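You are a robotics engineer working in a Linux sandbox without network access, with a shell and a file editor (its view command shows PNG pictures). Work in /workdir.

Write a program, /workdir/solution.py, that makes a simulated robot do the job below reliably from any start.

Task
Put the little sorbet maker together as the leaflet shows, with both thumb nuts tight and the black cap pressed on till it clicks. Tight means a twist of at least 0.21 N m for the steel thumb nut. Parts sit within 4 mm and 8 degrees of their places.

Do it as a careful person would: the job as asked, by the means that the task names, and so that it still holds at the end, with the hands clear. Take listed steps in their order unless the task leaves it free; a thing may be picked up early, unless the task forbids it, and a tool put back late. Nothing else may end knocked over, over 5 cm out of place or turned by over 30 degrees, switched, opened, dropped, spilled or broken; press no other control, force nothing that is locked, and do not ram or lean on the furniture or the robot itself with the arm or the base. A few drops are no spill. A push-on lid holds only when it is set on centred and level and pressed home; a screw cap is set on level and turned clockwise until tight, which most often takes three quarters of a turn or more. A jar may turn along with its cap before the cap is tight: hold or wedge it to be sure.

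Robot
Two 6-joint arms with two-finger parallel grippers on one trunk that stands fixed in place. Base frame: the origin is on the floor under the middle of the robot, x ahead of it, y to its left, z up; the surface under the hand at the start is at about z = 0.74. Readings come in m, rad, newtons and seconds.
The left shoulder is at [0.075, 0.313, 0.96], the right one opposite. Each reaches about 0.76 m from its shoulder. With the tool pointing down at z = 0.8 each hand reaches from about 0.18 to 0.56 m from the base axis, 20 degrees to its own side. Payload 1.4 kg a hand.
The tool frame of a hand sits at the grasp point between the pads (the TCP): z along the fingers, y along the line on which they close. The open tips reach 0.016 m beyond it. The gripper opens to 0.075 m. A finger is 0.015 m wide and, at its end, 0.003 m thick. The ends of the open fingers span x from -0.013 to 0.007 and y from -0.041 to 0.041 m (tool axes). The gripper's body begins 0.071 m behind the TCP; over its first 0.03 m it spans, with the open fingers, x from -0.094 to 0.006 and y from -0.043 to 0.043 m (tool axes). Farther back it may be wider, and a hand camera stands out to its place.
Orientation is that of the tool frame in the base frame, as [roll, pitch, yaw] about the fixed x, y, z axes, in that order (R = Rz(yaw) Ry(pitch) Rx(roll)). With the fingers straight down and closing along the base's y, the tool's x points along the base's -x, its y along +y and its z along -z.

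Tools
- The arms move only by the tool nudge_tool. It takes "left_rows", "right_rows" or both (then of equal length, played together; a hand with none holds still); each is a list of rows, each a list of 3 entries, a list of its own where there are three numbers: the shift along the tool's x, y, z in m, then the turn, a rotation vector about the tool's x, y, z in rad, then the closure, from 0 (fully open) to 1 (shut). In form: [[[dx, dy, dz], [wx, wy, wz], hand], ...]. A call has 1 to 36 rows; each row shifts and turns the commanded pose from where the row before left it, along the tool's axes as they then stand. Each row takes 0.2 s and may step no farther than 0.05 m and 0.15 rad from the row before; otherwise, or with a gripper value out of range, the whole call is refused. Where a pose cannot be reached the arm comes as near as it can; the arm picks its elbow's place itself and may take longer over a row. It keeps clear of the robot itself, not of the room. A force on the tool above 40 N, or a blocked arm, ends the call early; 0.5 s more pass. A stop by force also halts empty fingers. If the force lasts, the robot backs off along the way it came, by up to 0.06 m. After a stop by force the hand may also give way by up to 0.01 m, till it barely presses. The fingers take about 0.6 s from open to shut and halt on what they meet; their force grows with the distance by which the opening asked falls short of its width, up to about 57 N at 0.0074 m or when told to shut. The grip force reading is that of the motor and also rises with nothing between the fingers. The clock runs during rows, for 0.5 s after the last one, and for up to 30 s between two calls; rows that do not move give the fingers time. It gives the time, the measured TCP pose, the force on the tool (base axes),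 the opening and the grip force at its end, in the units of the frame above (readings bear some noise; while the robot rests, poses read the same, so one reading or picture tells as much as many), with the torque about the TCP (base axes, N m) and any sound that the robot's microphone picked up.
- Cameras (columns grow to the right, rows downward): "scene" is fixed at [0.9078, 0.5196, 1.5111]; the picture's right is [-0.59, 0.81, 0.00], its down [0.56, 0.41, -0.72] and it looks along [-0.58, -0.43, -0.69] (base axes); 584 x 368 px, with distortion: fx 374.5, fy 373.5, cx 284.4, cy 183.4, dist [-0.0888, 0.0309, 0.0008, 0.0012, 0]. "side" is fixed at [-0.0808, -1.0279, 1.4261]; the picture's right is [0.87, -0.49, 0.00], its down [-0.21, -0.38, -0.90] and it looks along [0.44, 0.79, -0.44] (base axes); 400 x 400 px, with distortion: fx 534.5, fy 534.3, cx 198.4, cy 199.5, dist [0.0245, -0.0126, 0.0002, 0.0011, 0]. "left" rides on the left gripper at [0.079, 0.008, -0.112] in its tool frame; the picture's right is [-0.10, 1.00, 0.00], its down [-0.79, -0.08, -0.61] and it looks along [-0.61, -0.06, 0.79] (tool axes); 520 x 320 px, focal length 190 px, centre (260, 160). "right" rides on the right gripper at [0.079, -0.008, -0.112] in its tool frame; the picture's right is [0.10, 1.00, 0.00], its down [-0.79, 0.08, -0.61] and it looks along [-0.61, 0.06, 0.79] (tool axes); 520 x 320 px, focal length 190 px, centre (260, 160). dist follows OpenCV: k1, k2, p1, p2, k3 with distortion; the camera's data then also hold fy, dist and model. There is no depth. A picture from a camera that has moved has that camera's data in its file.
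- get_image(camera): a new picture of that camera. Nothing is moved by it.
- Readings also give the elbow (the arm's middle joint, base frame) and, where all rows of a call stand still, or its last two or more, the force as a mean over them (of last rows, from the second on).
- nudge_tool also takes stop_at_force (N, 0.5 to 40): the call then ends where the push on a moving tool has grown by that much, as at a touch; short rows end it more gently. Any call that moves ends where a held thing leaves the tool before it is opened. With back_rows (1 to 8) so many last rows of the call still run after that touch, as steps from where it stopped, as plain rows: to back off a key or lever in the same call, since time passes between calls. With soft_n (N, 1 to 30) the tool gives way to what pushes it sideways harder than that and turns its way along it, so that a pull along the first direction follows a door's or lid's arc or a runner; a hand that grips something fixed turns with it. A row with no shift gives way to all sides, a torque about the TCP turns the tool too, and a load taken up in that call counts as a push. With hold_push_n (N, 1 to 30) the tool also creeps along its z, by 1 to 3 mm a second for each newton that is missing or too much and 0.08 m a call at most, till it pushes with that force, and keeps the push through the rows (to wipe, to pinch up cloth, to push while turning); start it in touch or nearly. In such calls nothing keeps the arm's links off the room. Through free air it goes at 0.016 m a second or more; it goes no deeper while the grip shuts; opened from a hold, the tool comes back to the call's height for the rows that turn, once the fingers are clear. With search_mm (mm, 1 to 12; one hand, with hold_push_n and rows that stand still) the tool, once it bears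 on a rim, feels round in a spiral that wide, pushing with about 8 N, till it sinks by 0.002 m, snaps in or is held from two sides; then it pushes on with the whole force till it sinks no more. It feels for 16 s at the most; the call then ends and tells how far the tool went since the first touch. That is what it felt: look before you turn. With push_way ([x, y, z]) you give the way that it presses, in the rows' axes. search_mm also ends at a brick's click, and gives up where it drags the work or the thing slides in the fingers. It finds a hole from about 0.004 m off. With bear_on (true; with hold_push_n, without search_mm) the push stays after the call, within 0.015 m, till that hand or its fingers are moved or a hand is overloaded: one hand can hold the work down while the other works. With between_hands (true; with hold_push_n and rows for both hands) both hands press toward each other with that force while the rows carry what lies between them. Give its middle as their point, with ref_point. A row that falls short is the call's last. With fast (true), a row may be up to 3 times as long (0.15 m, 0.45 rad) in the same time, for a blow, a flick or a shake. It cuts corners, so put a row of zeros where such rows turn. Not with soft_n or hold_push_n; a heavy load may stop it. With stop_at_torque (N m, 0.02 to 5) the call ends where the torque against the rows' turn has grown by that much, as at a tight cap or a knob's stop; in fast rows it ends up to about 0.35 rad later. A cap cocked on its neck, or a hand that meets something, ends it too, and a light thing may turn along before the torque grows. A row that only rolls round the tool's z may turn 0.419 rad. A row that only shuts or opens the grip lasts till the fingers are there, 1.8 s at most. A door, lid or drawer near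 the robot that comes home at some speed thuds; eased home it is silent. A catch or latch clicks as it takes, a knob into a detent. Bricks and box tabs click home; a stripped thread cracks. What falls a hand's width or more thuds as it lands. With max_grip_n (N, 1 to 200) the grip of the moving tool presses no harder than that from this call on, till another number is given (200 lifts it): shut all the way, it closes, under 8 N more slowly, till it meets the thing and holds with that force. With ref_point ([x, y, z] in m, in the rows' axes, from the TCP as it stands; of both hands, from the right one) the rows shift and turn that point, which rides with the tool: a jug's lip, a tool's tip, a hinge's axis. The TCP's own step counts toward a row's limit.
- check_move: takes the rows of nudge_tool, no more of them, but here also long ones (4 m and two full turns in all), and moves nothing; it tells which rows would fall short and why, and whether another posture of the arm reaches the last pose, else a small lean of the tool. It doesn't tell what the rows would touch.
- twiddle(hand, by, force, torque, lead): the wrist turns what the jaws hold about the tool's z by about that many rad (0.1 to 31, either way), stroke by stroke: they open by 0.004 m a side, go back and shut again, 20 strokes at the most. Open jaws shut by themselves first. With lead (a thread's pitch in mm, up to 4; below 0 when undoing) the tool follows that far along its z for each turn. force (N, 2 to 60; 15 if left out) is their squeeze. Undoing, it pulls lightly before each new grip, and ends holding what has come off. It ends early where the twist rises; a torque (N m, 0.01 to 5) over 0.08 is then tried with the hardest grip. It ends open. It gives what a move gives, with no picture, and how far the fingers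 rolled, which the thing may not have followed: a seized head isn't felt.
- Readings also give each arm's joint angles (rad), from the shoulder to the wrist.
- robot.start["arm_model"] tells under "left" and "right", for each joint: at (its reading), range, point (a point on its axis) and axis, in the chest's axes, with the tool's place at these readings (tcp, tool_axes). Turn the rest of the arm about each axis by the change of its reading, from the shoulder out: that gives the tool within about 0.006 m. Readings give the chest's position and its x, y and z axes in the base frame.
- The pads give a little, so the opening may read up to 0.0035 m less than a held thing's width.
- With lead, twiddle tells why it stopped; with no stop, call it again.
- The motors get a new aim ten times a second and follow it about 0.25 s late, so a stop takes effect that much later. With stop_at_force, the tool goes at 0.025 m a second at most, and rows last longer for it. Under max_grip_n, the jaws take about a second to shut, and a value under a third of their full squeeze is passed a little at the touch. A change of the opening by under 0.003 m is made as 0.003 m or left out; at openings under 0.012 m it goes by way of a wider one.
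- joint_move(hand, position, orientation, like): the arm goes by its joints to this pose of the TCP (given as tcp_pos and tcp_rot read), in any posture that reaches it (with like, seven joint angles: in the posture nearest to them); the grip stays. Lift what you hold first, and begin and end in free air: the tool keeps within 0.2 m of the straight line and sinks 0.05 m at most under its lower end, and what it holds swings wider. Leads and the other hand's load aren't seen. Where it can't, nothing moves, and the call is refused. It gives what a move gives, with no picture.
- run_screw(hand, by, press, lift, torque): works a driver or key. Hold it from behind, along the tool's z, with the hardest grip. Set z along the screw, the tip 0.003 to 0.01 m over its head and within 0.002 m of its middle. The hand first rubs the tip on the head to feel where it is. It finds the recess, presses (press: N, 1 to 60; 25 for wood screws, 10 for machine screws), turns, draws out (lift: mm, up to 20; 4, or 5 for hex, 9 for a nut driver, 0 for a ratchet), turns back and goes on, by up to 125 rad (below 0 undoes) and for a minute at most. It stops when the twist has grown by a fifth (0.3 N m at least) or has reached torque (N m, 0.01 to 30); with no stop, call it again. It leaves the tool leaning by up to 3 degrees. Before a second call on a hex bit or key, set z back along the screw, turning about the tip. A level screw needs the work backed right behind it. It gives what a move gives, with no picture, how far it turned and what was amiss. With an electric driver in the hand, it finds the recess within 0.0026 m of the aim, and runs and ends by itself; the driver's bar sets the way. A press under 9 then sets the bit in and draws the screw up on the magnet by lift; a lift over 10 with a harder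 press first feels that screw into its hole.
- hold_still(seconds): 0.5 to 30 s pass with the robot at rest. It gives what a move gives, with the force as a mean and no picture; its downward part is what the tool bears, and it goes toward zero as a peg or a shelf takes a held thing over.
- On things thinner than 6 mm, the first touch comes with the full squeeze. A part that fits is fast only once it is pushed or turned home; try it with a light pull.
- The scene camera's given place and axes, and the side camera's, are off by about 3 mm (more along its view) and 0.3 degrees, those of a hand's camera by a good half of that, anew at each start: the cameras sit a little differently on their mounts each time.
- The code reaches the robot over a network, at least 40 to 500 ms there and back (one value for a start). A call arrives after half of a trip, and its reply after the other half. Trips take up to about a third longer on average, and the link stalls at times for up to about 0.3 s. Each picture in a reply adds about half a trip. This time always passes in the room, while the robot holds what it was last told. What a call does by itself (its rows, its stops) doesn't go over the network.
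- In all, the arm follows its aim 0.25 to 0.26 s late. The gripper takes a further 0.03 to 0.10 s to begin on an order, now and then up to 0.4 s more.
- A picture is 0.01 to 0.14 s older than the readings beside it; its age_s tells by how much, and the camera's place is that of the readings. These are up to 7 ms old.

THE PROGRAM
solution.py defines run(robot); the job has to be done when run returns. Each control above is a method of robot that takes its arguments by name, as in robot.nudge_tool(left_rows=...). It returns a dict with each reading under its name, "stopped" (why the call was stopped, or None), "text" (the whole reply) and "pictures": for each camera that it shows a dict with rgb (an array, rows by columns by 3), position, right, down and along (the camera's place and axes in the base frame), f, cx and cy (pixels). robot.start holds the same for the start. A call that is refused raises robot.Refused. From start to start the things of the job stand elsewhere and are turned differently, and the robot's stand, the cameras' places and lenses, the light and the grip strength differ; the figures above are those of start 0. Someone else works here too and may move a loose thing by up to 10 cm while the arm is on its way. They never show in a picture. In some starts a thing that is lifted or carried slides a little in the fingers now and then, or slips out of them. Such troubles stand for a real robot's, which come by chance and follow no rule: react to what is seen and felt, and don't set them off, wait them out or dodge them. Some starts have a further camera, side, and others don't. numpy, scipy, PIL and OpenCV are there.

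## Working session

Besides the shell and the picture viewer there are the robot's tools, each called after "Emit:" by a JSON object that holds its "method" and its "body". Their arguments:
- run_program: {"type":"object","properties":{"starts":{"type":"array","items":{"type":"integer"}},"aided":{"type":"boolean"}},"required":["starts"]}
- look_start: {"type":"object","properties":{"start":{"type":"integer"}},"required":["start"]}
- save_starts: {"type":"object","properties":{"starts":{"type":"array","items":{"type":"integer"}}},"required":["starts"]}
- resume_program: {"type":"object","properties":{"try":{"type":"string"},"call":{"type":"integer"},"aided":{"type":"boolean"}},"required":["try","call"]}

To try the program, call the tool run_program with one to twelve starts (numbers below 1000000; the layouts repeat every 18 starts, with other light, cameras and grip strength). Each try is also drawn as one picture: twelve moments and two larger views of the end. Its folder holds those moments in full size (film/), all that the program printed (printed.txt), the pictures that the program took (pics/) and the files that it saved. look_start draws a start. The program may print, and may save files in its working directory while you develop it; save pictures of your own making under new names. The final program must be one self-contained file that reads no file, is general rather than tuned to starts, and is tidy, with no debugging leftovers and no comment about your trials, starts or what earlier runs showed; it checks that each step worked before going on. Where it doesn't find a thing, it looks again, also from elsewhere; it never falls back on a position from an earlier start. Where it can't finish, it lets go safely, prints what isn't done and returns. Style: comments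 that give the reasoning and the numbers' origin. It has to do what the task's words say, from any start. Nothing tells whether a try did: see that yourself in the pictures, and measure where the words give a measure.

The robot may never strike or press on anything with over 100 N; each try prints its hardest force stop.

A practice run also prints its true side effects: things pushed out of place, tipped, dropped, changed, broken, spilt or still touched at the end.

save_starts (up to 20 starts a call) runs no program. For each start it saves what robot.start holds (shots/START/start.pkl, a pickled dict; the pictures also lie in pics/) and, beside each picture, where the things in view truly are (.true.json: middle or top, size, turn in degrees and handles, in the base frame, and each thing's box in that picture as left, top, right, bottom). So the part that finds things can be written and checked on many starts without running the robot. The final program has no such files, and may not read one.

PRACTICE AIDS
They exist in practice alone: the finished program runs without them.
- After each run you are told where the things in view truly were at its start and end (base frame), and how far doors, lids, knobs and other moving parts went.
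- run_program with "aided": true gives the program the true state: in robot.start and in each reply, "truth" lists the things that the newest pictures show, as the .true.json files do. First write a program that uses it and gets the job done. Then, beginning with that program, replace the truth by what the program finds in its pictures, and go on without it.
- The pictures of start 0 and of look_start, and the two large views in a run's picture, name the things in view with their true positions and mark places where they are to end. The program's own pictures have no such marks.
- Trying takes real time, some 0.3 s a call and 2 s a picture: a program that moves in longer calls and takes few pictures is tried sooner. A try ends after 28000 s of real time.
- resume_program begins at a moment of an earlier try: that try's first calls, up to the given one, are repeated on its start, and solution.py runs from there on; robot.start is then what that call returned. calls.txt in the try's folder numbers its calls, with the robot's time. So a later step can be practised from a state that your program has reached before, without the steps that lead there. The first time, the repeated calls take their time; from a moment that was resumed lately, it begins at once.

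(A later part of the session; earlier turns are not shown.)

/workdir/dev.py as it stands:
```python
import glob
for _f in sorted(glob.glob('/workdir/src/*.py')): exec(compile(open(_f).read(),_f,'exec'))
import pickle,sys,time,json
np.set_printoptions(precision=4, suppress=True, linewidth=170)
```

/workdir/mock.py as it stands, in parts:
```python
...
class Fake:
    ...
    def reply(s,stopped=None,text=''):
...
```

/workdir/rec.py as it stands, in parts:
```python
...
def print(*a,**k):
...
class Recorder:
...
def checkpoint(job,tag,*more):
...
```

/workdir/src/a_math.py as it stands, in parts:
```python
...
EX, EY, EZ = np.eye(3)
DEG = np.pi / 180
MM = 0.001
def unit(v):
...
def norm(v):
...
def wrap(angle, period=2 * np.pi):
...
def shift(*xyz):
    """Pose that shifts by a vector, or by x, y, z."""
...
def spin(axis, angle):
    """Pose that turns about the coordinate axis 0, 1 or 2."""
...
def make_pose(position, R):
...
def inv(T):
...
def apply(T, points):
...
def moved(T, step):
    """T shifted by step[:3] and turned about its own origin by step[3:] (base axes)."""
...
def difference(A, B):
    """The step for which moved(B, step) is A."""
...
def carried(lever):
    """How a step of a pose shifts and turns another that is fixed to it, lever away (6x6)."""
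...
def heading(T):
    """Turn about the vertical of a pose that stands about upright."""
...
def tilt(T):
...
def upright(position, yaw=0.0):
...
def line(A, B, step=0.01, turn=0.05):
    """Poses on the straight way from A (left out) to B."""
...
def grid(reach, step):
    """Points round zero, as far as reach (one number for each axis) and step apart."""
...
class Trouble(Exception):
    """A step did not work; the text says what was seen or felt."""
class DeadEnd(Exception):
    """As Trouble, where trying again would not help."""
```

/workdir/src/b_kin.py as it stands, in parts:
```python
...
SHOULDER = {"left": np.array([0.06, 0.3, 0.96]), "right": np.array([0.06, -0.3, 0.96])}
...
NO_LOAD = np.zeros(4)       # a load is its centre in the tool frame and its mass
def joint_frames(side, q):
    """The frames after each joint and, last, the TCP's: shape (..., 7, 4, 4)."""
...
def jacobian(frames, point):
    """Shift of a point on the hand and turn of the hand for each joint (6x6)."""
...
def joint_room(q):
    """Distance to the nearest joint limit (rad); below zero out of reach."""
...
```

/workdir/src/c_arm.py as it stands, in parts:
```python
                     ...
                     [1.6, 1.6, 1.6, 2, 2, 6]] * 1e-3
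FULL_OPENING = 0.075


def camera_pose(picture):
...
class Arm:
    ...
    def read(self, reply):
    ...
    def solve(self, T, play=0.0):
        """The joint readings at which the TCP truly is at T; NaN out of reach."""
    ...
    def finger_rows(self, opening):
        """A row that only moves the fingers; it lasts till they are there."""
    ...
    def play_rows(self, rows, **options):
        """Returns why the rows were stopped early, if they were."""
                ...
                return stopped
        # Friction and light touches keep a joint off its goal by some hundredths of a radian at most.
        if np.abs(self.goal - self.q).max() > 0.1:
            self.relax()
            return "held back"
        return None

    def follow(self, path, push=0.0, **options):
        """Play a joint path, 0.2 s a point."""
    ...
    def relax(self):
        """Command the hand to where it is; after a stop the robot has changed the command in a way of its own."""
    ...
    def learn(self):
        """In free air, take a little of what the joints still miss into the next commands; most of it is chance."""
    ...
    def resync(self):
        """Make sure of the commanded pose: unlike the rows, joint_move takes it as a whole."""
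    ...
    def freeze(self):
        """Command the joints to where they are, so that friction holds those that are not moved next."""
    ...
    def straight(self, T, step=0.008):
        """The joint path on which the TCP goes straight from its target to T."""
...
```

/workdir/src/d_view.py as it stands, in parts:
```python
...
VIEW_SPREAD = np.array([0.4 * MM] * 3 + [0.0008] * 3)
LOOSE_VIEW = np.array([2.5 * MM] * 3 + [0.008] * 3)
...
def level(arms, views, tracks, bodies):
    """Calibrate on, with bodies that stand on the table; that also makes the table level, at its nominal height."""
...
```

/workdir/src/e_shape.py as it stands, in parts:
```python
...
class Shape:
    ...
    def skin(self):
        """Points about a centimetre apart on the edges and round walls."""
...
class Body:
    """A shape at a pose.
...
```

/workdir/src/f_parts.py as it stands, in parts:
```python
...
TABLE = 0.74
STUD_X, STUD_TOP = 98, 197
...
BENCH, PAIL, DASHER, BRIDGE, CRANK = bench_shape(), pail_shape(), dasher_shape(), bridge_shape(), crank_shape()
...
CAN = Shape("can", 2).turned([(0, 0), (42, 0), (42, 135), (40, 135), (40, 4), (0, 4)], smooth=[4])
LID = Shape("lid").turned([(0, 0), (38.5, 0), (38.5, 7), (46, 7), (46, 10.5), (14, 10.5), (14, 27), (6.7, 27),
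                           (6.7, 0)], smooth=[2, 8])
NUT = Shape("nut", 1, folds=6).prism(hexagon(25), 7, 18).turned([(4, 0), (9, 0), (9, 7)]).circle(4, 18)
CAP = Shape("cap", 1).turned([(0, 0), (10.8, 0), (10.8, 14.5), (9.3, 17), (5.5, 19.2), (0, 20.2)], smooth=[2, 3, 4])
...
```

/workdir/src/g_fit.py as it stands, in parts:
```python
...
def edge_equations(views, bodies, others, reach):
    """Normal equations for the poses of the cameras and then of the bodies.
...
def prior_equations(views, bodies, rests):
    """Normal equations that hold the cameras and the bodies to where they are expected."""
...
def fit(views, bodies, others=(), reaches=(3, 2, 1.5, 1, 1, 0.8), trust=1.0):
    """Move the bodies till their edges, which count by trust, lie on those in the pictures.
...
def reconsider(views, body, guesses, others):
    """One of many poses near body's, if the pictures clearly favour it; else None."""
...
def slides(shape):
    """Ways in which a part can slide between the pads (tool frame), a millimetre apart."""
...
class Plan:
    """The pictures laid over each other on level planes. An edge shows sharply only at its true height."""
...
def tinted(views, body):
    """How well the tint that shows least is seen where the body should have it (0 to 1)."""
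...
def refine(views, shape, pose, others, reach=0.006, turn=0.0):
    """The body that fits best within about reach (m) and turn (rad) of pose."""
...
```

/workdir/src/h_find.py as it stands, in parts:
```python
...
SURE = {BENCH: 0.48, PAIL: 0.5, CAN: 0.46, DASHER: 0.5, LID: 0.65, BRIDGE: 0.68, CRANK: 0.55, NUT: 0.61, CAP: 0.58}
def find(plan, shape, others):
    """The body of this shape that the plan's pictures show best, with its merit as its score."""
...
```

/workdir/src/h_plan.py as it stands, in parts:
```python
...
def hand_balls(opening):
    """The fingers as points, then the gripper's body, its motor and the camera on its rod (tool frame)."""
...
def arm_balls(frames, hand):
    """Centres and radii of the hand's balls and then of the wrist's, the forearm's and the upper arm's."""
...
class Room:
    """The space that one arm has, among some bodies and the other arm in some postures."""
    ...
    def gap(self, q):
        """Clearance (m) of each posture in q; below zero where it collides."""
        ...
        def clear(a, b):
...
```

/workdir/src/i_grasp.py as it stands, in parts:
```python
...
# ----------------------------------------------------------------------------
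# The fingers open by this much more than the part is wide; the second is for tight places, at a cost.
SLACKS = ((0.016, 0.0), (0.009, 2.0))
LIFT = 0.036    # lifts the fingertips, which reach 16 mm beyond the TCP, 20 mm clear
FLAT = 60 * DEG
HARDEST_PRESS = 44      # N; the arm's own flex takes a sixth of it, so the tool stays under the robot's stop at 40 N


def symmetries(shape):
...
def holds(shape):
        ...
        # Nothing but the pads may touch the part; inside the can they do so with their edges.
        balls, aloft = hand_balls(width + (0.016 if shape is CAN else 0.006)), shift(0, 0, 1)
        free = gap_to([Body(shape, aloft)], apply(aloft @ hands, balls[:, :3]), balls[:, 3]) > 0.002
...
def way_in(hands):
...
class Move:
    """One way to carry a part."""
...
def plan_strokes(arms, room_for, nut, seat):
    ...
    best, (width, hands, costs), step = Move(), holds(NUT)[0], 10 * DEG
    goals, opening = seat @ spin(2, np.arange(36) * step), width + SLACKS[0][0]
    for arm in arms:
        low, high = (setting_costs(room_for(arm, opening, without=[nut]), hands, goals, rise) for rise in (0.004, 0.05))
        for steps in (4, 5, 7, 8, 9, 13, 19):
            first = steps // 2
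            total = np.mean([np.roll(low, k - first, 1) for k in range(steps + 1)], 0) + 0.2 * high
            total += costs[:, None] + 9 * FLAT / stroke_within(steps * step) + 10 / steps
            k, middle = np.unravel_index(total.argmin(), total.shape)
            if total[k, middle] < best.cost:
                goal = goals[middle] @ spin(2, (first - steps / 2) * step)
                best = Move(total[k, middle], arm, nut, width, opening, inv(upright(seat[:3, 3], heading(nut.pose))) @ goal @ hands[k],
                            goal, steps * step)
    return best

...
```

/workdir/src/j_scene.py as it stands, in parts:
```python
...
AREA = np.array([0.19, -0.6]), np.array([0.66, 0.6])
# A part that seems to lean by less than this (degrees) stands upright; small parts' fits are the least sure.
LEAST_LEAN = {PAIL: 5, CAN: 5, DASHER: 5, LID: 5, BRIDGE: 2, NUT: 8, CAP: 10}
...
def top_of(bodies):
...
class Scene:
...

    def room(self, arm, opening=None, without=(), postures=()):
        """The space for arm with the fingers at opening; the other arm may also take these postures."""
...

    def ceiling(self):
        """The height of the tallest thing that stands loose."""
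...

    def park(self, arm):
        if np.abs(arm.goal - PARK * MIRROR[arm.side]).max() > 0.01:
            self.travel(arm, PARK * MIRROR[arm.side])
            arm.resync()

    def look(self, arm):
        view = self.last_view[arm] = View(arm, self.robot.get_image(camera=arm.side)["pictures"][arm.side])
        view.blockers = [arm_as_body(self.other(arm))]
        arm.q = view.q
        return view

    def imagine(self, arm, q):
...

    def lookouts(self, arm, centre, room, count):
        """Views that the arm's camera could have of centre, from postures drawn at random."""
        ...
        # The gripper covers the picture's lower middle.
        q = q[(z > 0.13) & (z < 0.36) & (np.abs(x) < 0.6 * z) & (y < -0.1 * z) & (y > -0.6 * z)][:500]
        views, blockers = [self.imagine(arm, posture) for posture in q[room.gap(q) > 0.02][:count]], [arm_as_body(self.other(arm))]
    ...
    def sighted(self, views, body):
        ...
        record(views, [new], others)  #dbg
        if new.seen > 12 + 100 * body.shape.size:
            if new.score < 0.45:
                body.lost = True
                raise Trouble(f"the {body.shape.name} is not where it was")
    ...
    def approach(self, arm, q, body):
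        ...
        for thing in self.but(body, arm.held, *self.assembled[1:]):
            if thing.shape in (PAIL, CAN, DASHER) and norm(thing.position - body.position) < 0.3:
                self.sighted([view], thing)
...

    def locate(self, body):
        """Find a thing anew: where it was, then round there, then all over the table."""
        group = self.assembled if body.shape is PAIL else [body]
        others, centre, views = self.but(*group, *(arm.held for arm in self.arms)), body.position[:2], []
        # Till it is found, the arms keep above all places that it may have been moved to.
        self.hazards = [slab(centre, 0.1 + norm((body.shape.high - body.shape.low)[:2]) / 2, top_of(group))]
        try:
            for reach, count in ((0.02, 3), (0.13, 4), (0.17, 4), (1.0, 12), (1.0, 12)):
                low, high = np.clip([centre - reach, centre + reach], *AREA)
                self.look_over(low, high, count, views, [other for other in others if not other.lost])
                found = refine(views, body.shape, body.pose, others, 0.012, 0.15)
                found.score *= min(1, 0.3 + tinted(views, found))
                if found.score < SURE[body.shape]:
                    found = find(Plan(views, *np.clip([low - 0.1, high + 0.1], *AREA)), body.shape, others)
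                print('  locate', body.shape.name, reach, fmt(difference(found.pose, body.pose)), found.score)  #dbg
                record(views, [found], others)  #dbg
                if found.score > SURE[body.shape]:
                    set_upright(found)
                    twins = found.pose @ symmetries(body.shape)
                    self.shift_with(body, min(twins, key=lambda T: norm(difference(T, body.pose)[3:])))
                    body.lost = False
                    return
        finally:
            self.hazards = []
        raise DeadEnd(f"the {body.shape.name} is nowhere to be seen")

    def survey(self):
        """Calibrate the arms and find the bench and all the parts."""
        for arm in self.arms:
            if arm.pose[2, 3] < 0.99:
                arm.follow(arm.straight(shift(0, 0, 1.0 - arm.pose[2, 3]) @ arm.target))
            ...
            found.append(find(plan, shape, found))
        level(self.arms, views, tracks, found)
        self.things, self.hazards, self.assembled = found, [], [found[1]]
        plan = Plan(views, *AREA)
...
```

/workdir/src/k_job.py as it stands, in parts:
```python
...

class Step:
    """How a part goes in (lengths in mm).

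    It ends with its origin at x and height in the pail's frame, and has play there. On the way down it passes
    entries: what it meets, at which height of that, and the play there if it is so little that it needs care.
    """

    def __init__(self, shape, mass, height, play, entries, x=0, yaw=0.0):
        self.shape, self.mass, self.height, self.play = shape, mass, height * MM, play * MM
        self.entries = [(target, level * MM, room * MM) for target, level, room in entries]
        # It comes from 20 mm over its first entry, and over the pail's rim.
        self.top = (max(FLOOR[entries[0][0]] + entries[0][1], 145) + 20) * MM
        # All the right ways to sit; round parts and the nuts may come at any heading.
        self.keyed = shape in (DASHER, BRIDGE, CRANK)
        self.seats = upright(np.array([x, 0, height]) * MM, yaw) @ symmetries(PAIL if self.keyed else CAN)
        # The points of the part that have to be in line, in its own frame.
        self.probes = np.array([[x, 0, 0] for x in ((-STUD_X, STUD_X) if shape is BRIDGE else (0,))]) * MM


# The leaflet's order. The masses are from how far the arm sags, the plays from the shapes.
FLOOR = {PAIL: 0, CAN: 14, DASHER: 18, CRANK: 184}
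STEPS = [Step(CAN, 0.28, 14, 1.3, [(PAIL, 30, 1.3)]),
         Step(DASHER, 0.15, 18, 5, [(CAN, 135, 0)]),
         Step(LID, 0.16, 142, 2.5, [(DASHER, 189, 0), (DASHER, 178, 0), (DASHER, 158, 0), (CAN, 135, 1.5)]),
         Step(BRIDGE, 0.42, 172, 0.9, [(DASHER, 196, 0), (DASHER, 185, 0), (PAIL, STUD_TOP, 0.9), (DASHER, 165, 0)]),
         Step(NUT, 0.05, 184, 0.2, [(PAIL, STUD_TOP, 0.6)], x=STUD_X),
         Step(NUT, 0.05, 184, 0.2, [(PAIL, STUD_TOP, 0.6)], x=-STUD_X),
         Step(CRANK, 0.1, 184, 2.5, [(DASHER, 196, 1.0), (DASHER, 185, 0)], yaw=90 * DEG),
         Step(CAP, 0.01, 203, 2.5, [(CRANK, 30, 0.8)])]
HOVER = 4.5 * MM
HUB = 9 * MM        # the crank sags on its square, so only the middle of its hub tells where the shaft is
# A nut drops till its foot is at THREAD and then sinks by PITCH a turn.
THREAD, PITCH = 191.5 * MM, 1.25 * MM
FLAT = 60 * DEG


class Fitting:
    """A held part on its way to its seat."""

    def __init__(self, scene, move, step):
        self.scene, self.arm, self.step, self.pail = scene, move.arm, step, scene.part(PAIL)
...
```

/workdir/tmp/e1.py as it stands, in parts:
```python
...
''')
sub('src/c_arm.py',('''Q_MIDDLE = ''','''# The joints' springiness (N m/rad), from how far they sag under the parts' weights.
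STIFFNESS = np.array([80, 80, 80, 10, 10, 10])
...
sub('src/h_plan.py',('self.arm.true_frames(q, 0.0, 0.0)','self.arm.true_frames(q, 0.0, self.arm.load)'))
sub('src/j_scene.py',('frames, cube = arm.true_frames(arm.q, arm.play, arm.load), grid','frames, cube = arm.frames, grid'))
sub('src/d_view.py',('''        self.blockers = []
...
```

```bash
cd /workdir; head -32 runs/021_start1/log.txt | cut -c1-170; cat tmp/s1.py | head -60
```

```text
touch 13.6 23 mm 15 mrad [2.7, 49.8, 15.0, -49.7, 1.9, 0.2] [479.5, 367.1, 766.1] [-2.7, -0.9, 11.5]
ramp 4 4 [0.2, 0.7, 0.2, 0.4, 0.0, 0.0]
  4 15.2 17 mm 43 mrad [-0.7, 23.9, 11.9, 7.4, 2.1, -1.2] [479.2, 367.0, 767.5] [-2.7, -0.6, 4.5]
  8 16.9 31 mm 85 mrad [-0.7, 42.3, 22.6, 20.2, 1.5, -0.5] [478.8, 367.0, 766.5] [-1.4, -1.5, 8.6]
  12 18.6 46 mm 127 mrad [1.2, 60.1, 33.9, 33.2, -1.0, -0.9] [478.6, 366.5, 765.5] [3.9, -0.5, 12.4]
  16 20.3 60 mm 169 mrad [0.1, 78.7, 44.1, 46.4, -2.2, -2.2] [478.0, 367.0, 764.5] [2.1, 0.4, 15.6]
  20 22.0 74 mm 209 mrad [0.2, 97.8, 54.3, 57.1, -2.8, -2.3] [477.0, 366.9, 763.7] [-1.1, -0.4, 19.2]
  24 23.7 86 mm 245 mrad [0.7, 115.4, 62.7, 67.1, -4.5, -2.1] [474.8, 366.6, 761.8] [1.0, -0.2, 21.1]
  28 25.4 99 mm 283 mrad [-1.0, 132.9, 73.6, 76.7, -7.2, -2.0] [473.4, 367.4, 760.5] [0.1, 0.8, 24.5]
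  32 27.2 110 mm 316 mrad [1.5, 141.6, 86.1, 88.5, -6.9, -1.8] [471.6, 366.0, 756.2] [1.5, 1.1, 28.5]
  36 28.8 123 mm 357 mrad [0.9, 159.1, 96.8, 101.3, -7.8, -0.6] [470.9, 366.2, 754.9] [1.5, 0.2, 31.1]
  40 30.5 137 mm 397 mrad [2.0, 175.5, 111.2, 110.5, -9.3, -1.6] [470.7, 365.9, 753.9] [0.9, 0.4, 33.1]
touch 38.6 22 mm 13 mrad [-3.0, 45.5, 21.5, -60.0, -10.6, -2.1] [479.4, 365.5, 766.3] [-0.4, 0.1, 10.3]
ramp 1 3 [0.2, 0.7, 0.1, 0.4, 0.0, 0.0]
  3 39.6 12 mm 31 mrad [-0.2, 18.7, 8.6, 3.8, -2.3, -0.3] [478.9, 365.9, 767.6] [-1.3, 0.6, 4.7]
  6 40.7 24 mm 62 mrad [-2.0, 30.9, 19.1, 12.1, -2.3, -0.2] [478.9, 366.7, 766.8] [0.2, -0.5, 5.9]
  9 41.8 34 mm 93 mrad [-0.9, 45.6, 26.3, 21.2, -2.1, -1.1] [478.5, 366.1, 766.3] [0.3, 0.3, 8.9]
  12 42.9 46 mm 126 mrad [-3.7, 60.3, 33.2, 32.5, -1.8, -2.0] [478.3, 367.3, 765.7] [3.1, 0.6, 10.5]
  15 43.9 56 mm 156 mrad [-1.9, 73.9, 41.2, 41.0, -5.2, -0.4] [477.8, 367.0, 764.9] [2.4, -0.3, 12.8]
  18 45.0 67 mm 187 mrad [-1.4, 87.9, 49.2, 50.0, -2.8, -1.9] [477.5, 366.4, 764.3] [0.6, 0.9, 16.1]
  21 46.1 76 mm 213 mrad [-1.0, 98.1, 60.8, 54.1, -4.9, -1.7] [476.7, 366.4, 762.9] [-1.4, 0.6, 18.9]
  24 47.2 86 mm 241 mrad [-1.8, 112.7, 66.6, 61.8, -6.1, -0.6] [475.2, 366.7, 761.9] [1.5, 0.2, 20.4]
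  27 48.2 95 mm 267 mrad [-1.9, 125.7, 74.1, 67.3, -6.0, -0.7] [473.7, 366.5, 760.7] [2.6, 0.5, 24.3]
  30 49.3 105 mm 300 mrad [-1.1, 140.1, 80.5, 79.6, -8.3, 0.0] [473.6, 366.4, 759.9] [4.4, 1.5, 26.5]
  33 50.3 112 mm 321 mrad [-1.2, 144.8, 88.9, 87.4, -8.2, -0.1] [471.3, 366.1, 755.8] [2.6, 0.4, 27.4]
  36 51.4 122 mm 351 mrad [-3.4, 157.8, 98.0, 95.3, -7.6, -2.4] [470.8, 366.9, 755.0] [6.2, 2.2, 29.8]
  39 52.5 132 mm 382 mrad [-2.5, 171.5, 106.3, 104.4, -7.8, -1.6] [470.6, 366.5, 754.4] [7.5, 1.0, 32.4]
touch 59.8 22 mm 13 mrad [-2.0, 48.1, 16.7, -53.7, -5.5, 2.6] [479.6, 364.9, 766.4] [-3.2, -0.4, 10.0]
ramp 30 38 [0.2, 0.7, 0.1, 0.4, -0.0, 0.0]
  38 66.7 129 mm 378 mrad [-3.7, 169.1, 99.6, 109.5, -5.7, -1.1] [470.6, 366.4, 754.6] [5.0, 1.0, 31.2]
touch 74.2 22 mm 9 mrad [-0.1, 47.9, 16.7, -57.5, 3.5, -4.0] [478.6, 365.0, 766.2] [-5.0, -0.2, 10.9]
ramp 2 4 [0.2, 0.7, 0.1, 0.4, 0.0, 0.0]
import os; os.environ['OMP_NUM_THREADS']=os.environ['OPENBLAS_NUM_THREADS']='1'
import sys; sys.path.insert(0,'/workdir')
from devlib import *
import dev
def one(run):
    out=[]; last=[]; dev.__dict__['print']=lambda *a:last.append(a)
    sh=shots_of(run,lambda s:s[3] is not None and s[0][0].arm.closure>.9); rng=np.random.default_rng(0); seen={}
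    for k,(V,B,O,C) in sh.items():
        b=B[0]; n=seen[b.shape]=seen.get(b.shape,0)+1
        if n>3: continue
        V[1].set_camera(C[1]); V[1].spread=2*VIEW_SPREAD; tool=V[0].tool; oth=B[1:]+O; G=lambda P:tool@slides(b.shape)@inv(tool)@P
        t=time.time(); r=reconsider(V,Body(b.shape,b.pose),G(b.pose),oth); a=last[-1]; t=time.time()-t
        P=b.pose if r is None else r; res=[]
        for i in range(2):
            d=inv(tool)[:3,2]*0+tool[:3,:3].T@EZ*rng.uniform(.003,.005); Q=tool@shift(d*[1,0,1])@spin(1,rng.choice([-1,1])*2.5*DEG)@inv(tool)@P
            r2=reconsider(V,Body(b.shape,Q),G(Q),oth); res.append((('miss',fmt(last[-1][1],1)[:3],last[-1][2],last[-1][4]) if r2 is None else fmt(difference(r2,P)[:3])))
        out.append(f'{run[-2:]}:{k} {b.shape.name} was {b.score:.2f} old {a[2]} new {a[4]} seen {a[5]} {a[3] if r is not None else ""} {t:.1f}s | {res}')
    return '\n'.join(out)
print('\n'.join(pmap(one,['019_start%d'%s for s in (23,25,27,28,30,19)])).replace('np.float64',''))
```

```bash
cd /workdir; python3 - <<'E'
from sub import *
sub('src/c_arm.py',("""        # Friction and light touches keep a joint off its goal by some hundredths of a radian at most.
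        if np.abs(self.goal - self.q).max() > 0.1:
            self.relax()
            return "held back"
        return None
""","""        # Friction and light touches keep a joint off its goal by some hundredths of a radian at most.
        if np.abs(self.goal - self.q).max() > 0.15:
            self.relax()
            return "held back"
        return "emptied" if self.held and self.opening < EMPTY else None
"""),
("FULL_OPENING = 0.075\n","FULL_OPENING = 0.075\nEMPTY = 2.5 * MM    # the fingers close farther than this only on nothing; on the can's round wall they read 4 mm\n"))
sub('src/i_grasp.py',
("""            total += costs[:, None] + 9 * FLAT / stroke_within(steps * step) + 10 / steps
""","""            total += costs[:, None] + 9 * FLAT / stroke_within(steps * step) + 10 / steps
"""),
("""    goals, opening = seat @ spin(2, np.arange(36) * step), width + SLACKS[0][0]
""","""    goals, opening = seat @ spin(2, np.arange(36) * step), width + SLACK
    # Fingers that lie nearly level would rub on the bridge.
    costs = costs + (np.arccos(-hands[:, 2, 2]) / (58 * DEG)) ** 4
"""),
("""                best = Move(total[k, middle], arm, nut, width, opening, inv(upright(seat[:3, 3], heading(nut.pose))) @ goal @ hands[k],
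                            goal, steps * step)
""","""                hand = spin(2, heading(goal) - heading(nut.pose)) @ hands[k]
                best = Move(total[k, middle], arm, nut, width, opening, hand, sweep=steps * step)
"""),
("""# The fingers open by this much more than the part is wide; the second is for tight places, at a cost.
SLACKS = ((0.016, 0.0), (0.009, 2.0))
""","""# The fingers open by this much more than the part is wide; in tight places by less, at a cost.
SLACK = 0.016
SLACKS = ((SLACK, 0.0), (0.009, 2.0))
"""),
("hand_balls(width + (0.016 if shape is CAN else 0.006))","hand_balls(width + (SLACK if shape is CAN else 0.006))"))

p='src/j_scene.py'
between(p,"    def room(self, arm,","    def ceiling(",'''    def room(self, arm, opening=None, without=(), postures=None):
        """The space for arm with the fingers at opening, while the other arm stays or takes these postures."""
        other = self.other(arm)
        centres, radii = arm_balls(joint_frames(other.side, np.array(postures or [other.q])), hand_balls(other.opening))
        big = radii > 0.01
        return Room(arm, self.but(arm.held, *without) + self.hazards, arm.opening if opening is None else opening,
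                    apply(arm.grip, arm.held.shape.skin()) if arm.held and arm.held not in without else None,
                    (centres[:, big].reshape(-1, 3), np.tile(radii[big], len(centres))))

    def full_room(self, arm, opening, without):
        """The space that arm will have once the other one is parked."""
        return self.room(arm, opening, without, [PARK * MIRROR[self.other(arm).side]])

''')
between(p,"    def park(self, arm):","    def look(self",'''    def park(self, arm):
        """Take an arm out of the way; with a part in it, the hand stays over the table."""
        q = PARK * MIRROR[arm.side]
        if arm.held:
            q[0] *= 0.1
            q = [*self.overhead(arm, q), q][0]
        if np.abs(arm.goal - q).max() > 0.01:
            self.travel(arm, q)
            arm.resync()

''')
sub(p,("q = q[(z > 0.13) & (z < 0.36)","q = q[(z > 0.13) & (z < farthest)"),
("def lookouts(self, arm, centre, room, count):","def lookouts(self, arm, centre, room, count, farthest=0.36):"),
("""        if new.seen > 12 + 100 * body.shape.size:
            if new.score < 0.45:
""","""        if new.seen > 12 + 150 * body.shape.size:
            # Few of a large thing's edges fit by chance; of a small one's, up to 40 per cent do.
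            if new.score < (0.33 if body.shape in TALL else 0.42):
"""),
("if thing.shape in (PAIL, CAN, DASHER) and norm","if thing.shape in TALL and norm"),
("# A part that seems to lean","TALL = PAIL, CAN, DASHER\n# A part that seems to lean"))
between(p,"    def locate(self, body):","    def survey(",'''    def locate(self, body):
        """Find a thing anew: where it was, then round there, then all over the table."""
        group = self.assembled if body.shape is PAIL else [body]
        others, centre, views = self.but(*group, *(arm.held for arm in self.arms)), body.position[:2], []
        # Till it is found, the arms keep above all places that it may have been moved to.
        self.hazards = [slab(centre, 0.1 + norm((body.shape.high - body.shape.low)[:2]) / 2, top_of(group))]
        try:
            # The more of the table has been seen, the less sure a find needs to be.
            for reach, count, share in ((0.02, 3, 1), (0.13, 4, 0.95), (0.17, 4, 0.9), (1.0, 12, 0.9), (1.0, 12, 0.8)):
                low, high = np.clip([centre - reach, centre + reach], *AREA)
                self.look_over(low, high, count, views, [other for other in others if not other.lost])
                found = refine(views, body.shape, body.pose, others, 0.012, 0.15)
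                found.score *= min(1, 0.3 + tinted(views, found))
                if found.score < SURE[body.shape]:
                    elsewhere = find(Plan(views, *np.clip([low - 0.1, high + 0.1], *AREA)), body.shape, others)
                    found = max(found, elsewhere, key=lambda each: each.score)
                print('  locate', body.shape.name, reach, fmt(difference(found.pose, body.pose)), found.score)  #dbg
                record(views, [found], others)  #dbg
                # What is in the pail hides some of its edges.
                if found.score > (share - 0.15 * (len(group) > 1)) * SURE[body.shape]:
                    set_upright(found)
                    twins = found.pose @ symmetries(body.shape)
                    self.shift_with(body, min(twins, key=lambda T: norm(difference(T, body.pose)[3:])))
                    body.lost = False
                    return
        finally:
            self.hazards = []
        raise DeadEnd(f"the {body.shape.name} is nowhere to be seen")

''')
sub(p,("        level(self.arms, views, tracks, found)\n","        level(self.arms, views, tracks, [body for body in found if body.score > 0.8 * SURE[body.shape]])\n"))

p='src/k_job.py'
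s=open(p).read()
head=s[:s.index("class Step:")]
open(p,'w').write(head+'''class Step:
    """How a part goes in (lengths in mm).

    It comes to rest with its origin at x and height in the pail's frame, and has play there. On the way down it
    passes entries: what it meets, at which height of that, and the play there if it is so little that it needs care.
    """

    def __init__(self, text, shape, mass, height, play, entries, x=0, yaw=0.0):
        self.text, self.shape, self.mass, self.height, self.play = text, shape, mass, height * MM, play * MM
        self.entries = [(target, level * MM, room * MM) for target, level, room in entries]
        # It comes from 20 mm over its first entry, and over the pail's rim.
        self.top = (max(FLOOR[entries[0][0]] + entries[0][1], 145) + 20) * MM
        # All the right ways to sit; round parts and the nuts may come at any heading.
        self.keyed, self.pinned = shape in (DASHER, BRIDGE, CRANK), shape in (NUT, CAP)
        self.seats = upright(np.array([x, 0, height]) * MM, yaw) @ symmetries(PAIL if self.keyed else CAN)
        # The points of the part that have to be in line, in its own frame.
        self.probes = np.array([[x, 0, 0] for x in ((-STUD_X, STUD_X) if shape is BRIDGE else (0,))]) * MM


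# A nut drops till its foot is at THREAD and then sinks by PITCH a turn, down to the bridge (mm).
THREAD, PITCH, BRIDGE_TOP = 191.5, 1.25, 184
# The leaflet's order. The masses are from how far the arm sags, the plays from the shapes.
FLOOR = {PAIL: 0, CAN: 14, DASHER: 18, CRANK: BRIDGE_TOP}
STEPS = [Step("the can in the pail's ring", CAN, 0.28, 14, 1.3, [(PAIL, 30, 1.3)]),
         Step("the dasher in the can", DASHER, 0.15, 18, 5, [(CAN, 135, 0)]),
         Step("the lid on the can", LID, 0.16, 142, 2.5,
              [(DASHER, 189, 0), (DASHER, 178, 0), (DASHER, 158, 0), (CAN, 135, 1.5)]),
         Step("the bridge on the studs", BRIDGE, 0.42, 172, 0.9,
              [(DASHER, 196, 0), (DASHER, 185, 0), (PAIL, STUD_TOP, 0.9), (DASHER, 165, 0)]),
         Step("the first nut tight", NUT, 0.05, THREAD, 0.2, [(PAIL, STUD_TOP, 0.6)], x=STUD_X),
         Step("the second nut tight", NUT, 0.05, THREAD, 0.2, [(PAIL, STUD_TOP, 0.6)], x=-STUD_X),
         Step("the crank on the shaft", CRANK, 0.1, BRIDGE_TOP, 2.5, [(DASHER, 196, 1.0), (DASHER, 185, 0)], yaw=90 * DEG),
         Step("the cap pressed on", CAP, 0.01, 205, 2.5, [(CRANK, 30, 0.8)])]
HOVER = 4.5 * MM
HUB = 9 * MM        # the crank sags on its square, so only the middle of its hub tells where the shaft is


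class Fitting:
    """A held part on its way to its seat."""

    def __init__(self, scene, move, step):
        self.scene, self.arm, self.step, self.pail = scene, move.arm, step, scene.part(PAIL)
        self.seat = min(step.seats, key=lambda seat: norm(difference(self.pail.pose @ seat, move.goal)))

    def at(self, shape, height):
        """The part's pose when its origin is at this height of the pail or of a thing in it."""
        target, pivot = self.scene.part(shape), HUB if shape is CRANK else height
        pose = self.pail.pose @ self.seat
        pose[:3, 3] = apply(target.pose, np.r_[self.seat[:2, 3], pivot]) + (height - pivot) * EZ
        if self.step.shape is CRANK:
            pose = pose @ spin(2, wrap(heading(target.pose) - heading(pose), 90 * DEG))
        return pose

    def hand(self, shape, height):
        return self.at(shape, height) @ inv(self.arm.grip)

    def above(self, shape, height):
        """How far the part's highest probe is above that."""
        probes = self.step.probes
        return (apply(self.arm.pose @ self.arm.grip, probes) - apply(self.at(shape, height), probes))[:, 2].max()

    def trim(self, shape, height, tolerance):
        """Set the wrist so that the shoulder alone will lower the probes onto an entry.

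        A joint that moves stops anywhere within some mrad, but one at rest stays put. So only the joints that
        have to are moved, again and again till the readings agree.
        """
        arm, probes = self.arm, self.step.probes
        joints, wanted = np.arange(3, 4 + len(probes)), apply(self.at(shape, height), probes)
        for _ in range(9):
            now = apply(arm.pose @ arm.grip, probes)
            J = np.array([jacobian(arm.frames, point)[:3] for point in now])
            over, lever = (now - wanted)[:, 2], J[:, 2, 1].mean()
            miss = (now - J[..., 1] * over.mean() / lever - wanted)[:, :2]
            print('    trim', fmt(miss), fmt(over))  #dbg
            levers = J[:, :2, joints].reshape(-1, len(joints))
            change = np.zeros(6)
            change[joints] = np.linalg.lstsq(levers, -miss.ravel(), rcond=None)[0]
            change[joints] *= np.abs(change[joints]) * np.abs(levers).max(0) > 0.4 * tolerance
            if norm(miss).max() < tolerance or not change.any():
                return
            change = np.clip(change, -0.04, 0.04)
            run_up = np.sign(change) * np.maximum(np.abs(change), 0.016)
            # The part must not come to lie on the entry meanwhile.
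            lowest = (over + J[:, 2] @ change).min()
            change[1] = (HOVER - lowest) / lever * (lowest < 0.002)
            arm.freeze()
            arm.run([arm.goal + change - run_up * share for share in (1, 1, 0.7, 0.4, 0.15, 0)])
            arm.bias += 0.2 * np.clip(arm.goal - arm.q, -0.01, 0.01) * (run_up != 0)

    def dip(self, shape, height):
        """Lower the part past an entry by the shoulder alone, which is about level with it; tells if it went in."""
        arm = self.arm
        arm.freeze()
        for drop in (self.above(shape, height) + 0.006, 0.004):
            turn = -drop / jacobian(arm.frames, (arm.pose @ arm.grip)[:3, 3])[2, 1]
            arm.run(np.linspace(arm.goal, arm.goal + turn * np.eye(6)[1], 5)[1:])
            print('  dip', shape.name, fmt(height), fmt(apply(arm.pose @ arm.grip, self.step.probes) - apply(self.at(shape, height), self.step.probes)), fmt(arm.force, 1))  #dbg
            # Friction holds a free part back by up to 3 mm; one that is stuck stays about level with the entry.
            if not -0.004 < self.above(shape, height) < -0.001:
                break
        return self.above(shape, height) < -0.0035

    def sink(self, shape, height):
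        """Lower the part straight past an entry; tells if it went in."""
        for depth in (0.006, 0.009):
            self.arm.run(self.arm.straight(self.hand(shape, height - depth), 0.004))
            print('  sink', shape.name, fmt(height), fmt(self.above(shape, height)))  #dbg
            if not -0.004 < self.above(shape, height) < -0.001:
                break
        return self.above(shape, height) < -0.0035

    def rub(self, shape, height):
        """Rub the part on an entry in a widening spiral, so that it drops in where it is nearly in line."""
        arm = self.arm
        # The arm gives 5 mm a newton sideways, so the part's own spiral is some millimetres narrower.
        rows = np.arange(1, 61)
        radius = np.interp(rows, [0, 6, 54, 60], [0, 0.002, 0.008, 0])
        twist = (0.12 if self.step.shape is CRANK else 0.02) * np.sin(0.47 * rows) * np.minimum(radius / 0.004, 1)
        circles = shift(radius[:, None] * np.c_[np.cos(0.8 * rows), np.sin(0.8 * rows), 0 * rows])
        path = arm.reach(circles @ self.at(shape, height) @ spin(2, twist) @ inv(arm.grip))
        arm.run(path, np.outer(np.interp(rows, [0, 3, 57, 60], [0, 2.5, 2.5, 0]), -EZ))
        print('  rubbed', fmt(difference(arm.pose @ arm.grip, self.at(shape, height))))  #dbg

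    def feel_for(self, shape, height):
        self.rub(shape, height)
        return self.sink(shape, height)

    def on_pin(self):
        """Whether a nut or the cap is on its pin; if not, it follows a tug from side to side, which is 14 mm long."""
        arm, places = self.arm, []
        arm.freeze()
        T = shift(0, 0, 1.5 * MM) @ arm.target
        for side in (1, -1, 0):
            arm.run(arm.straight(T @ shift(0, 0.007 * side, 0), 0.004))
            places.append((inv(T) @ arm.pose @ arm.grip)[1, 3])
        print('  tug', fmt(places), fmt(self.above(PAIL, self.step.height)))  #dbg
        return places[0] - places[1] < 0.008

    def lower(self):
        """Lower the part, which is past all entries, onto its seat; tells if it got there."""
        height = self.step.height
        if self.step.pinned and not self.on_pin():
            return False
        self.arm.run(self.arm.straight(self.hand(PAIL, height - 0.003), 0.004))
        print('  seat', fmt(difference(self.arm.pose @ self.arm.grip, self.at(PAIL, height))), fmt(self.arm.force, 1))  #dbg
        return self.above(PAIL, height) < 0.003


class Strokes:
    """A hand round a nut on its stud. Angles count clockwise from the start of the hand's sweep."""
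    GRIP = 32       # N; the nut then slips at 0.7 N m, just before the pail would turn

    def __init__(self, move):
        self.move, self.arm, self.nut = move, move.arm, move.body
        self.hold = shift(-self.nut.position) @ self.nut.pose @ move.hand
        self.flats = move.sweep / 2 + np.arctan2(move.hand[1, 1], move.hand[0, 1])    # where the pads lie on flats
        self.offset = np.zeros(3)       # makes up for where the hand comes to rest between strokes
        self.loose = [0.12]             # torque readings while the nut runs freely; they are mostly the joints' friction

    @property
    def angle(self):
        return self.move.sweep / 2 - heading(self.arm.pose @ inv(self.hold))

    @property
    def to_go(self):
        """How many turns the nut is still above the bridge."""
        return (self.nut.expected[2, 3] / MM - BRIDGE_TOP) / PITCH

    def hand(self, angle):
        return shift(self.nut.position + self.offset) @ spin(2, self.move.sweep / 2 - angle) @ self.hold

    def arc(self, end, pace):
        return self.arm.reach(self.hand(np.linspace(self.angle, end, 2 + int(abs(end - self.angle) / pace))))

    def regrip(self):
        """Open the fingers, turn back and close them on the first flats."""
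        arm, start = self.arm, max((self.flats + 20 * DEG) % FLAT - 20 * DEG, 0)
        back = self.arc(start, 0.14)
        stopped = arm.play_rows(arm.finger_rows(self.move.opening) + arm.rows([*back, back[-1]]) + arm.finger_rows(0),
                                max_grip_n=self.GRIP)
        miss = difference(self.hand(start), arm.pose)[:3] - self.offset
        print('   regrip', round(start / DEG), round(self.angle / DEG), fmt(miss), fmt(self.offset), arm.opening)  #dbg
        if stopped or not 0.022 < arm.opening < 0.031:
            self.nut.lost = True
            raise Trouble(f"the fingers closed to {arm.opening / MM:.0f} mm on a nut")
        # Along the closing line it is the nut that centres the hand.
        self.offset = np.clip(self.offset + 0.5 * (miss - miss @ arm.pose[:3, 1] * arm.pose[:3, 1]), -0.005, 0.005)
        if arm.opening < ON_FLATS:
            self.flats = self.angle

    def turn(self, path, push=0.0, **options):
        """Turn the nut along a path and keep count of it; tells if the twist stopped the hand."""
        start, stopped = self.angle, self.arm.follow(path, push, **options)
        turned = self.angle - start
        change = upright([0, 0, -PITCH * MM * min(turned / (2 * np.pi), self.to_go)], -turned)
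        self.flats, self.nut.pose, self.nut.expected = self.flats + turned, self.nut.pose @ change, self.nut.expected @ change
        print('   turn', round(start / DEG), round(self.angle / DEG), 'to go %.2f' % self.to_go, 'off', fmt(difference(self.arm.pose, self.hand(self.angle))[:3] + self.offset), 'tq', fmt(self.arm.torque), 'open', self.arm.opening, self.arm.reply[self.arm.side + '_grasp_force'])  #dbg
        if stopped and "torque" not in stopped or self.arm.opening < 0.022:
            raise Trouble(f"the hand has come off a nut ({stopped})")
        return bool(stopped)

    def stroke(self):
        """One stroke; tells if the twist grew. In the first turn the nut is pressed on its thread with 2 N."""
        path = self.arc(stroke_within(self.move.sweep), 0.11 if self.to_go > 1.2 else 0.06)
        first = self.to_go > (THREAD - BRIDGE_TOP) / PITCH - 0.9
        push = np.minimum(np.minimum(range(len(path)), range(len(path))[::-1]), 2) * first
        if self.turn(path, np.outer(push, -EZ), stop_at_torque=0.4 if first else 0.2):
            return True
        self.loose.append(self.arm.torque[2])
        return False

    def tighten(self):
        """Twist on by 2 degrees, or some 0.07 N m, at a time; tells if the nut is tight.

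        The readings scatter by 0.1 N m, so they have to show well over the 0.21 N m that is asked.
        """
        twists = []
        for end in np.arange(self.angle, self.move.sweep, 2 * DEG)[1:17]:
            self.turn(self.arm.reach(self.hand(end - np.array([1, 0]) * DEG)))
            twists.append(self.arm.torque[2] - np.median(self.loose))
            if twists[-1] > 0.42 or sum(twists[-4:]) > 4 * 0.3:
                return True
            if len(twists) >= 6 and max(twists[-2:]) < 0.08:
                break
        return False

    def run(self):
        """Run the nut down and tighten it. It takes about 6 turns."""
        for _ in range(int((self.to_go + 3) * 2 * np.pi / stroke_within(self.move.sweep)) + 3):
            self.regrip()
            if self.stroke():
                if self.angle > self.move.sweep - 24 * DEG:
                    self.regrip()
                if self.tighten():
                    return
        raise Trouble("a nut does not get tight")


class Job(Scene):
    def __init__(self, robot):
        super().__init__(robot)
        self.seated = {}    # for each step, the part that is in its place

    # ---- Taking and leaving parts ----
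    def arrive(self, arm, T, up):
        """Come down on T from up above it."""
        path = arm.reach(line(shift(up) @ T, T, norm(up) / 4.5))
        # Joints that the way down hardly moves get a run-up of their own, or friction would leave them anywhere.
        travel = path[-1] - path[0]
        way = np.where(np.abs(travel) > 0.004, np.sign(travel), np.where(arm.way < 0, -1, 1))
        path -= np.outer(np.linspace(1, 0, len(path)), way * np.maximum(0.016 - np.abs(travel), 0))
        path[-1] = arm.solve(T, way)
        back = np.linspace(arm.goal, path[0], 2 + int(np.abs(path[0] - arm.goal).max() / 0.04))[1:]
        arm.run([*back, path[0], *path[1:-1], (path[-2] + 3 * path[-1]) / 4, path[-1]])
        print('   arrive', fmt(difference(arm.pose, T)), fmt(arm.q - arm.goal), fmt(arm.bias))  #dbg
        arm.learn()

    def reach_for(self, move):
        """Bring the fingers to a part, looking twice on the way that it is still there."""
        arm, body = move.arm, move.body
        print(body.shape.name, arm.side, round(move.cost, 1), 'width', fmt(move.width), 'pitch', round(np.arccos(-(body.pose @ move.hand)[2, 2]) / DEG), move.goal is not None and round(np.arccos(-(move.goal @ move.hand)[2, 2]) / DEG), 'sweep', round(move.sweep / DEG), 't', max(a.reply['t'] for a in self.arms))  #dbg
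        self.park(self.other(arm))
        arm.closure, arm.opening = 1 - move.opening / FULL_OPENING, max(arm.opening, move.opening)
        up, height = way_in(body.pose @ move.hand), hover_height(body, body.pose @ move.hand)

        def hand(over):
            return shift(up * over) @ body.pose @ move.hand

        far = self.approach(arm, arm.reach(hand(height)), body.base or body)
        self.go(arm, arm.reach(hand(height)))
        arm.resync()
        near, far.spread = self.look(arm), 2.5 * VIEW_SPREAD
        self.sighted([near], body.base or body)
        self.sighted([far, near], body)
        for _ in range(3):
            self.arrive(arm, hand(height - 0.016), up * 0.02)
            if norm(difference(arm.pose, arm.target)[:3]) < max(0.3 * (move.opening - move.width) - MM, 2 * MM):
                break
        arm.run(arm.straight(hand(0), 0.006))
        miss = difference(hand(0), arm.pose)[:3]
        if norm(miss) > 1.5 * MM:
            arm.run(arm.straight(shift(np.clip(0.7 * miss, -0.003, 0.003)) @ arm.target, 0.001))
        print('  at pick', fmt(miss), fmt(difference(arm.pose, hand(0))))  #dbg

    def take(self, move, step):
        """Close the fingers on a part and lift it."""
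        arm, body = move.arm, move.body
        self.reach_for(move)
        arm.play_rows(arm.finger_rows(0), max_grip_n=200)
        off = difference(inv(arm.pose) @ body.pose @ move.hand, np.eye(4))
        print('  closed', fmt(off), arm.opening, arm.reply[arm.side + '_grasp_force'])  #dbg
        if not max(move.width - 0.006, EMPTY) < arm.opening < move.width + 0.004:
            body.lost = True
            raise Trouble(f"the fingers closed to {arm.opening / MM:.0f} mm on the {body.shape.name}")
        # The pads centre and square the part, so only what the hand is off along them remains.
        grip = moved(np.eye(4), off * [1, 0, 1, 0, 1, 0]) @ inv(move.hand)
        if body.shape is NUT:
            grip = grip @ spin(2, wrap(np.arctan2(grip[1, 1], grip[1, 0]) + FLAT / 2 * (arm.opening > ON_FLATS), FLAT))
        arm.held, arm.grip, arm.first_grip = body, grip, grip
        arm.load = np.r_[apply(grip, body.shape.middle), step.mass]
        self.lift(arm, shift(0, 0, self.lift_for(body, step)) @ arm.target)

    def lift(self, arm, T):
        """Raise the hand straight to T; a part that does not come along with some newtons is let go."""
        arm.run(arm.straight(T, 0.006))
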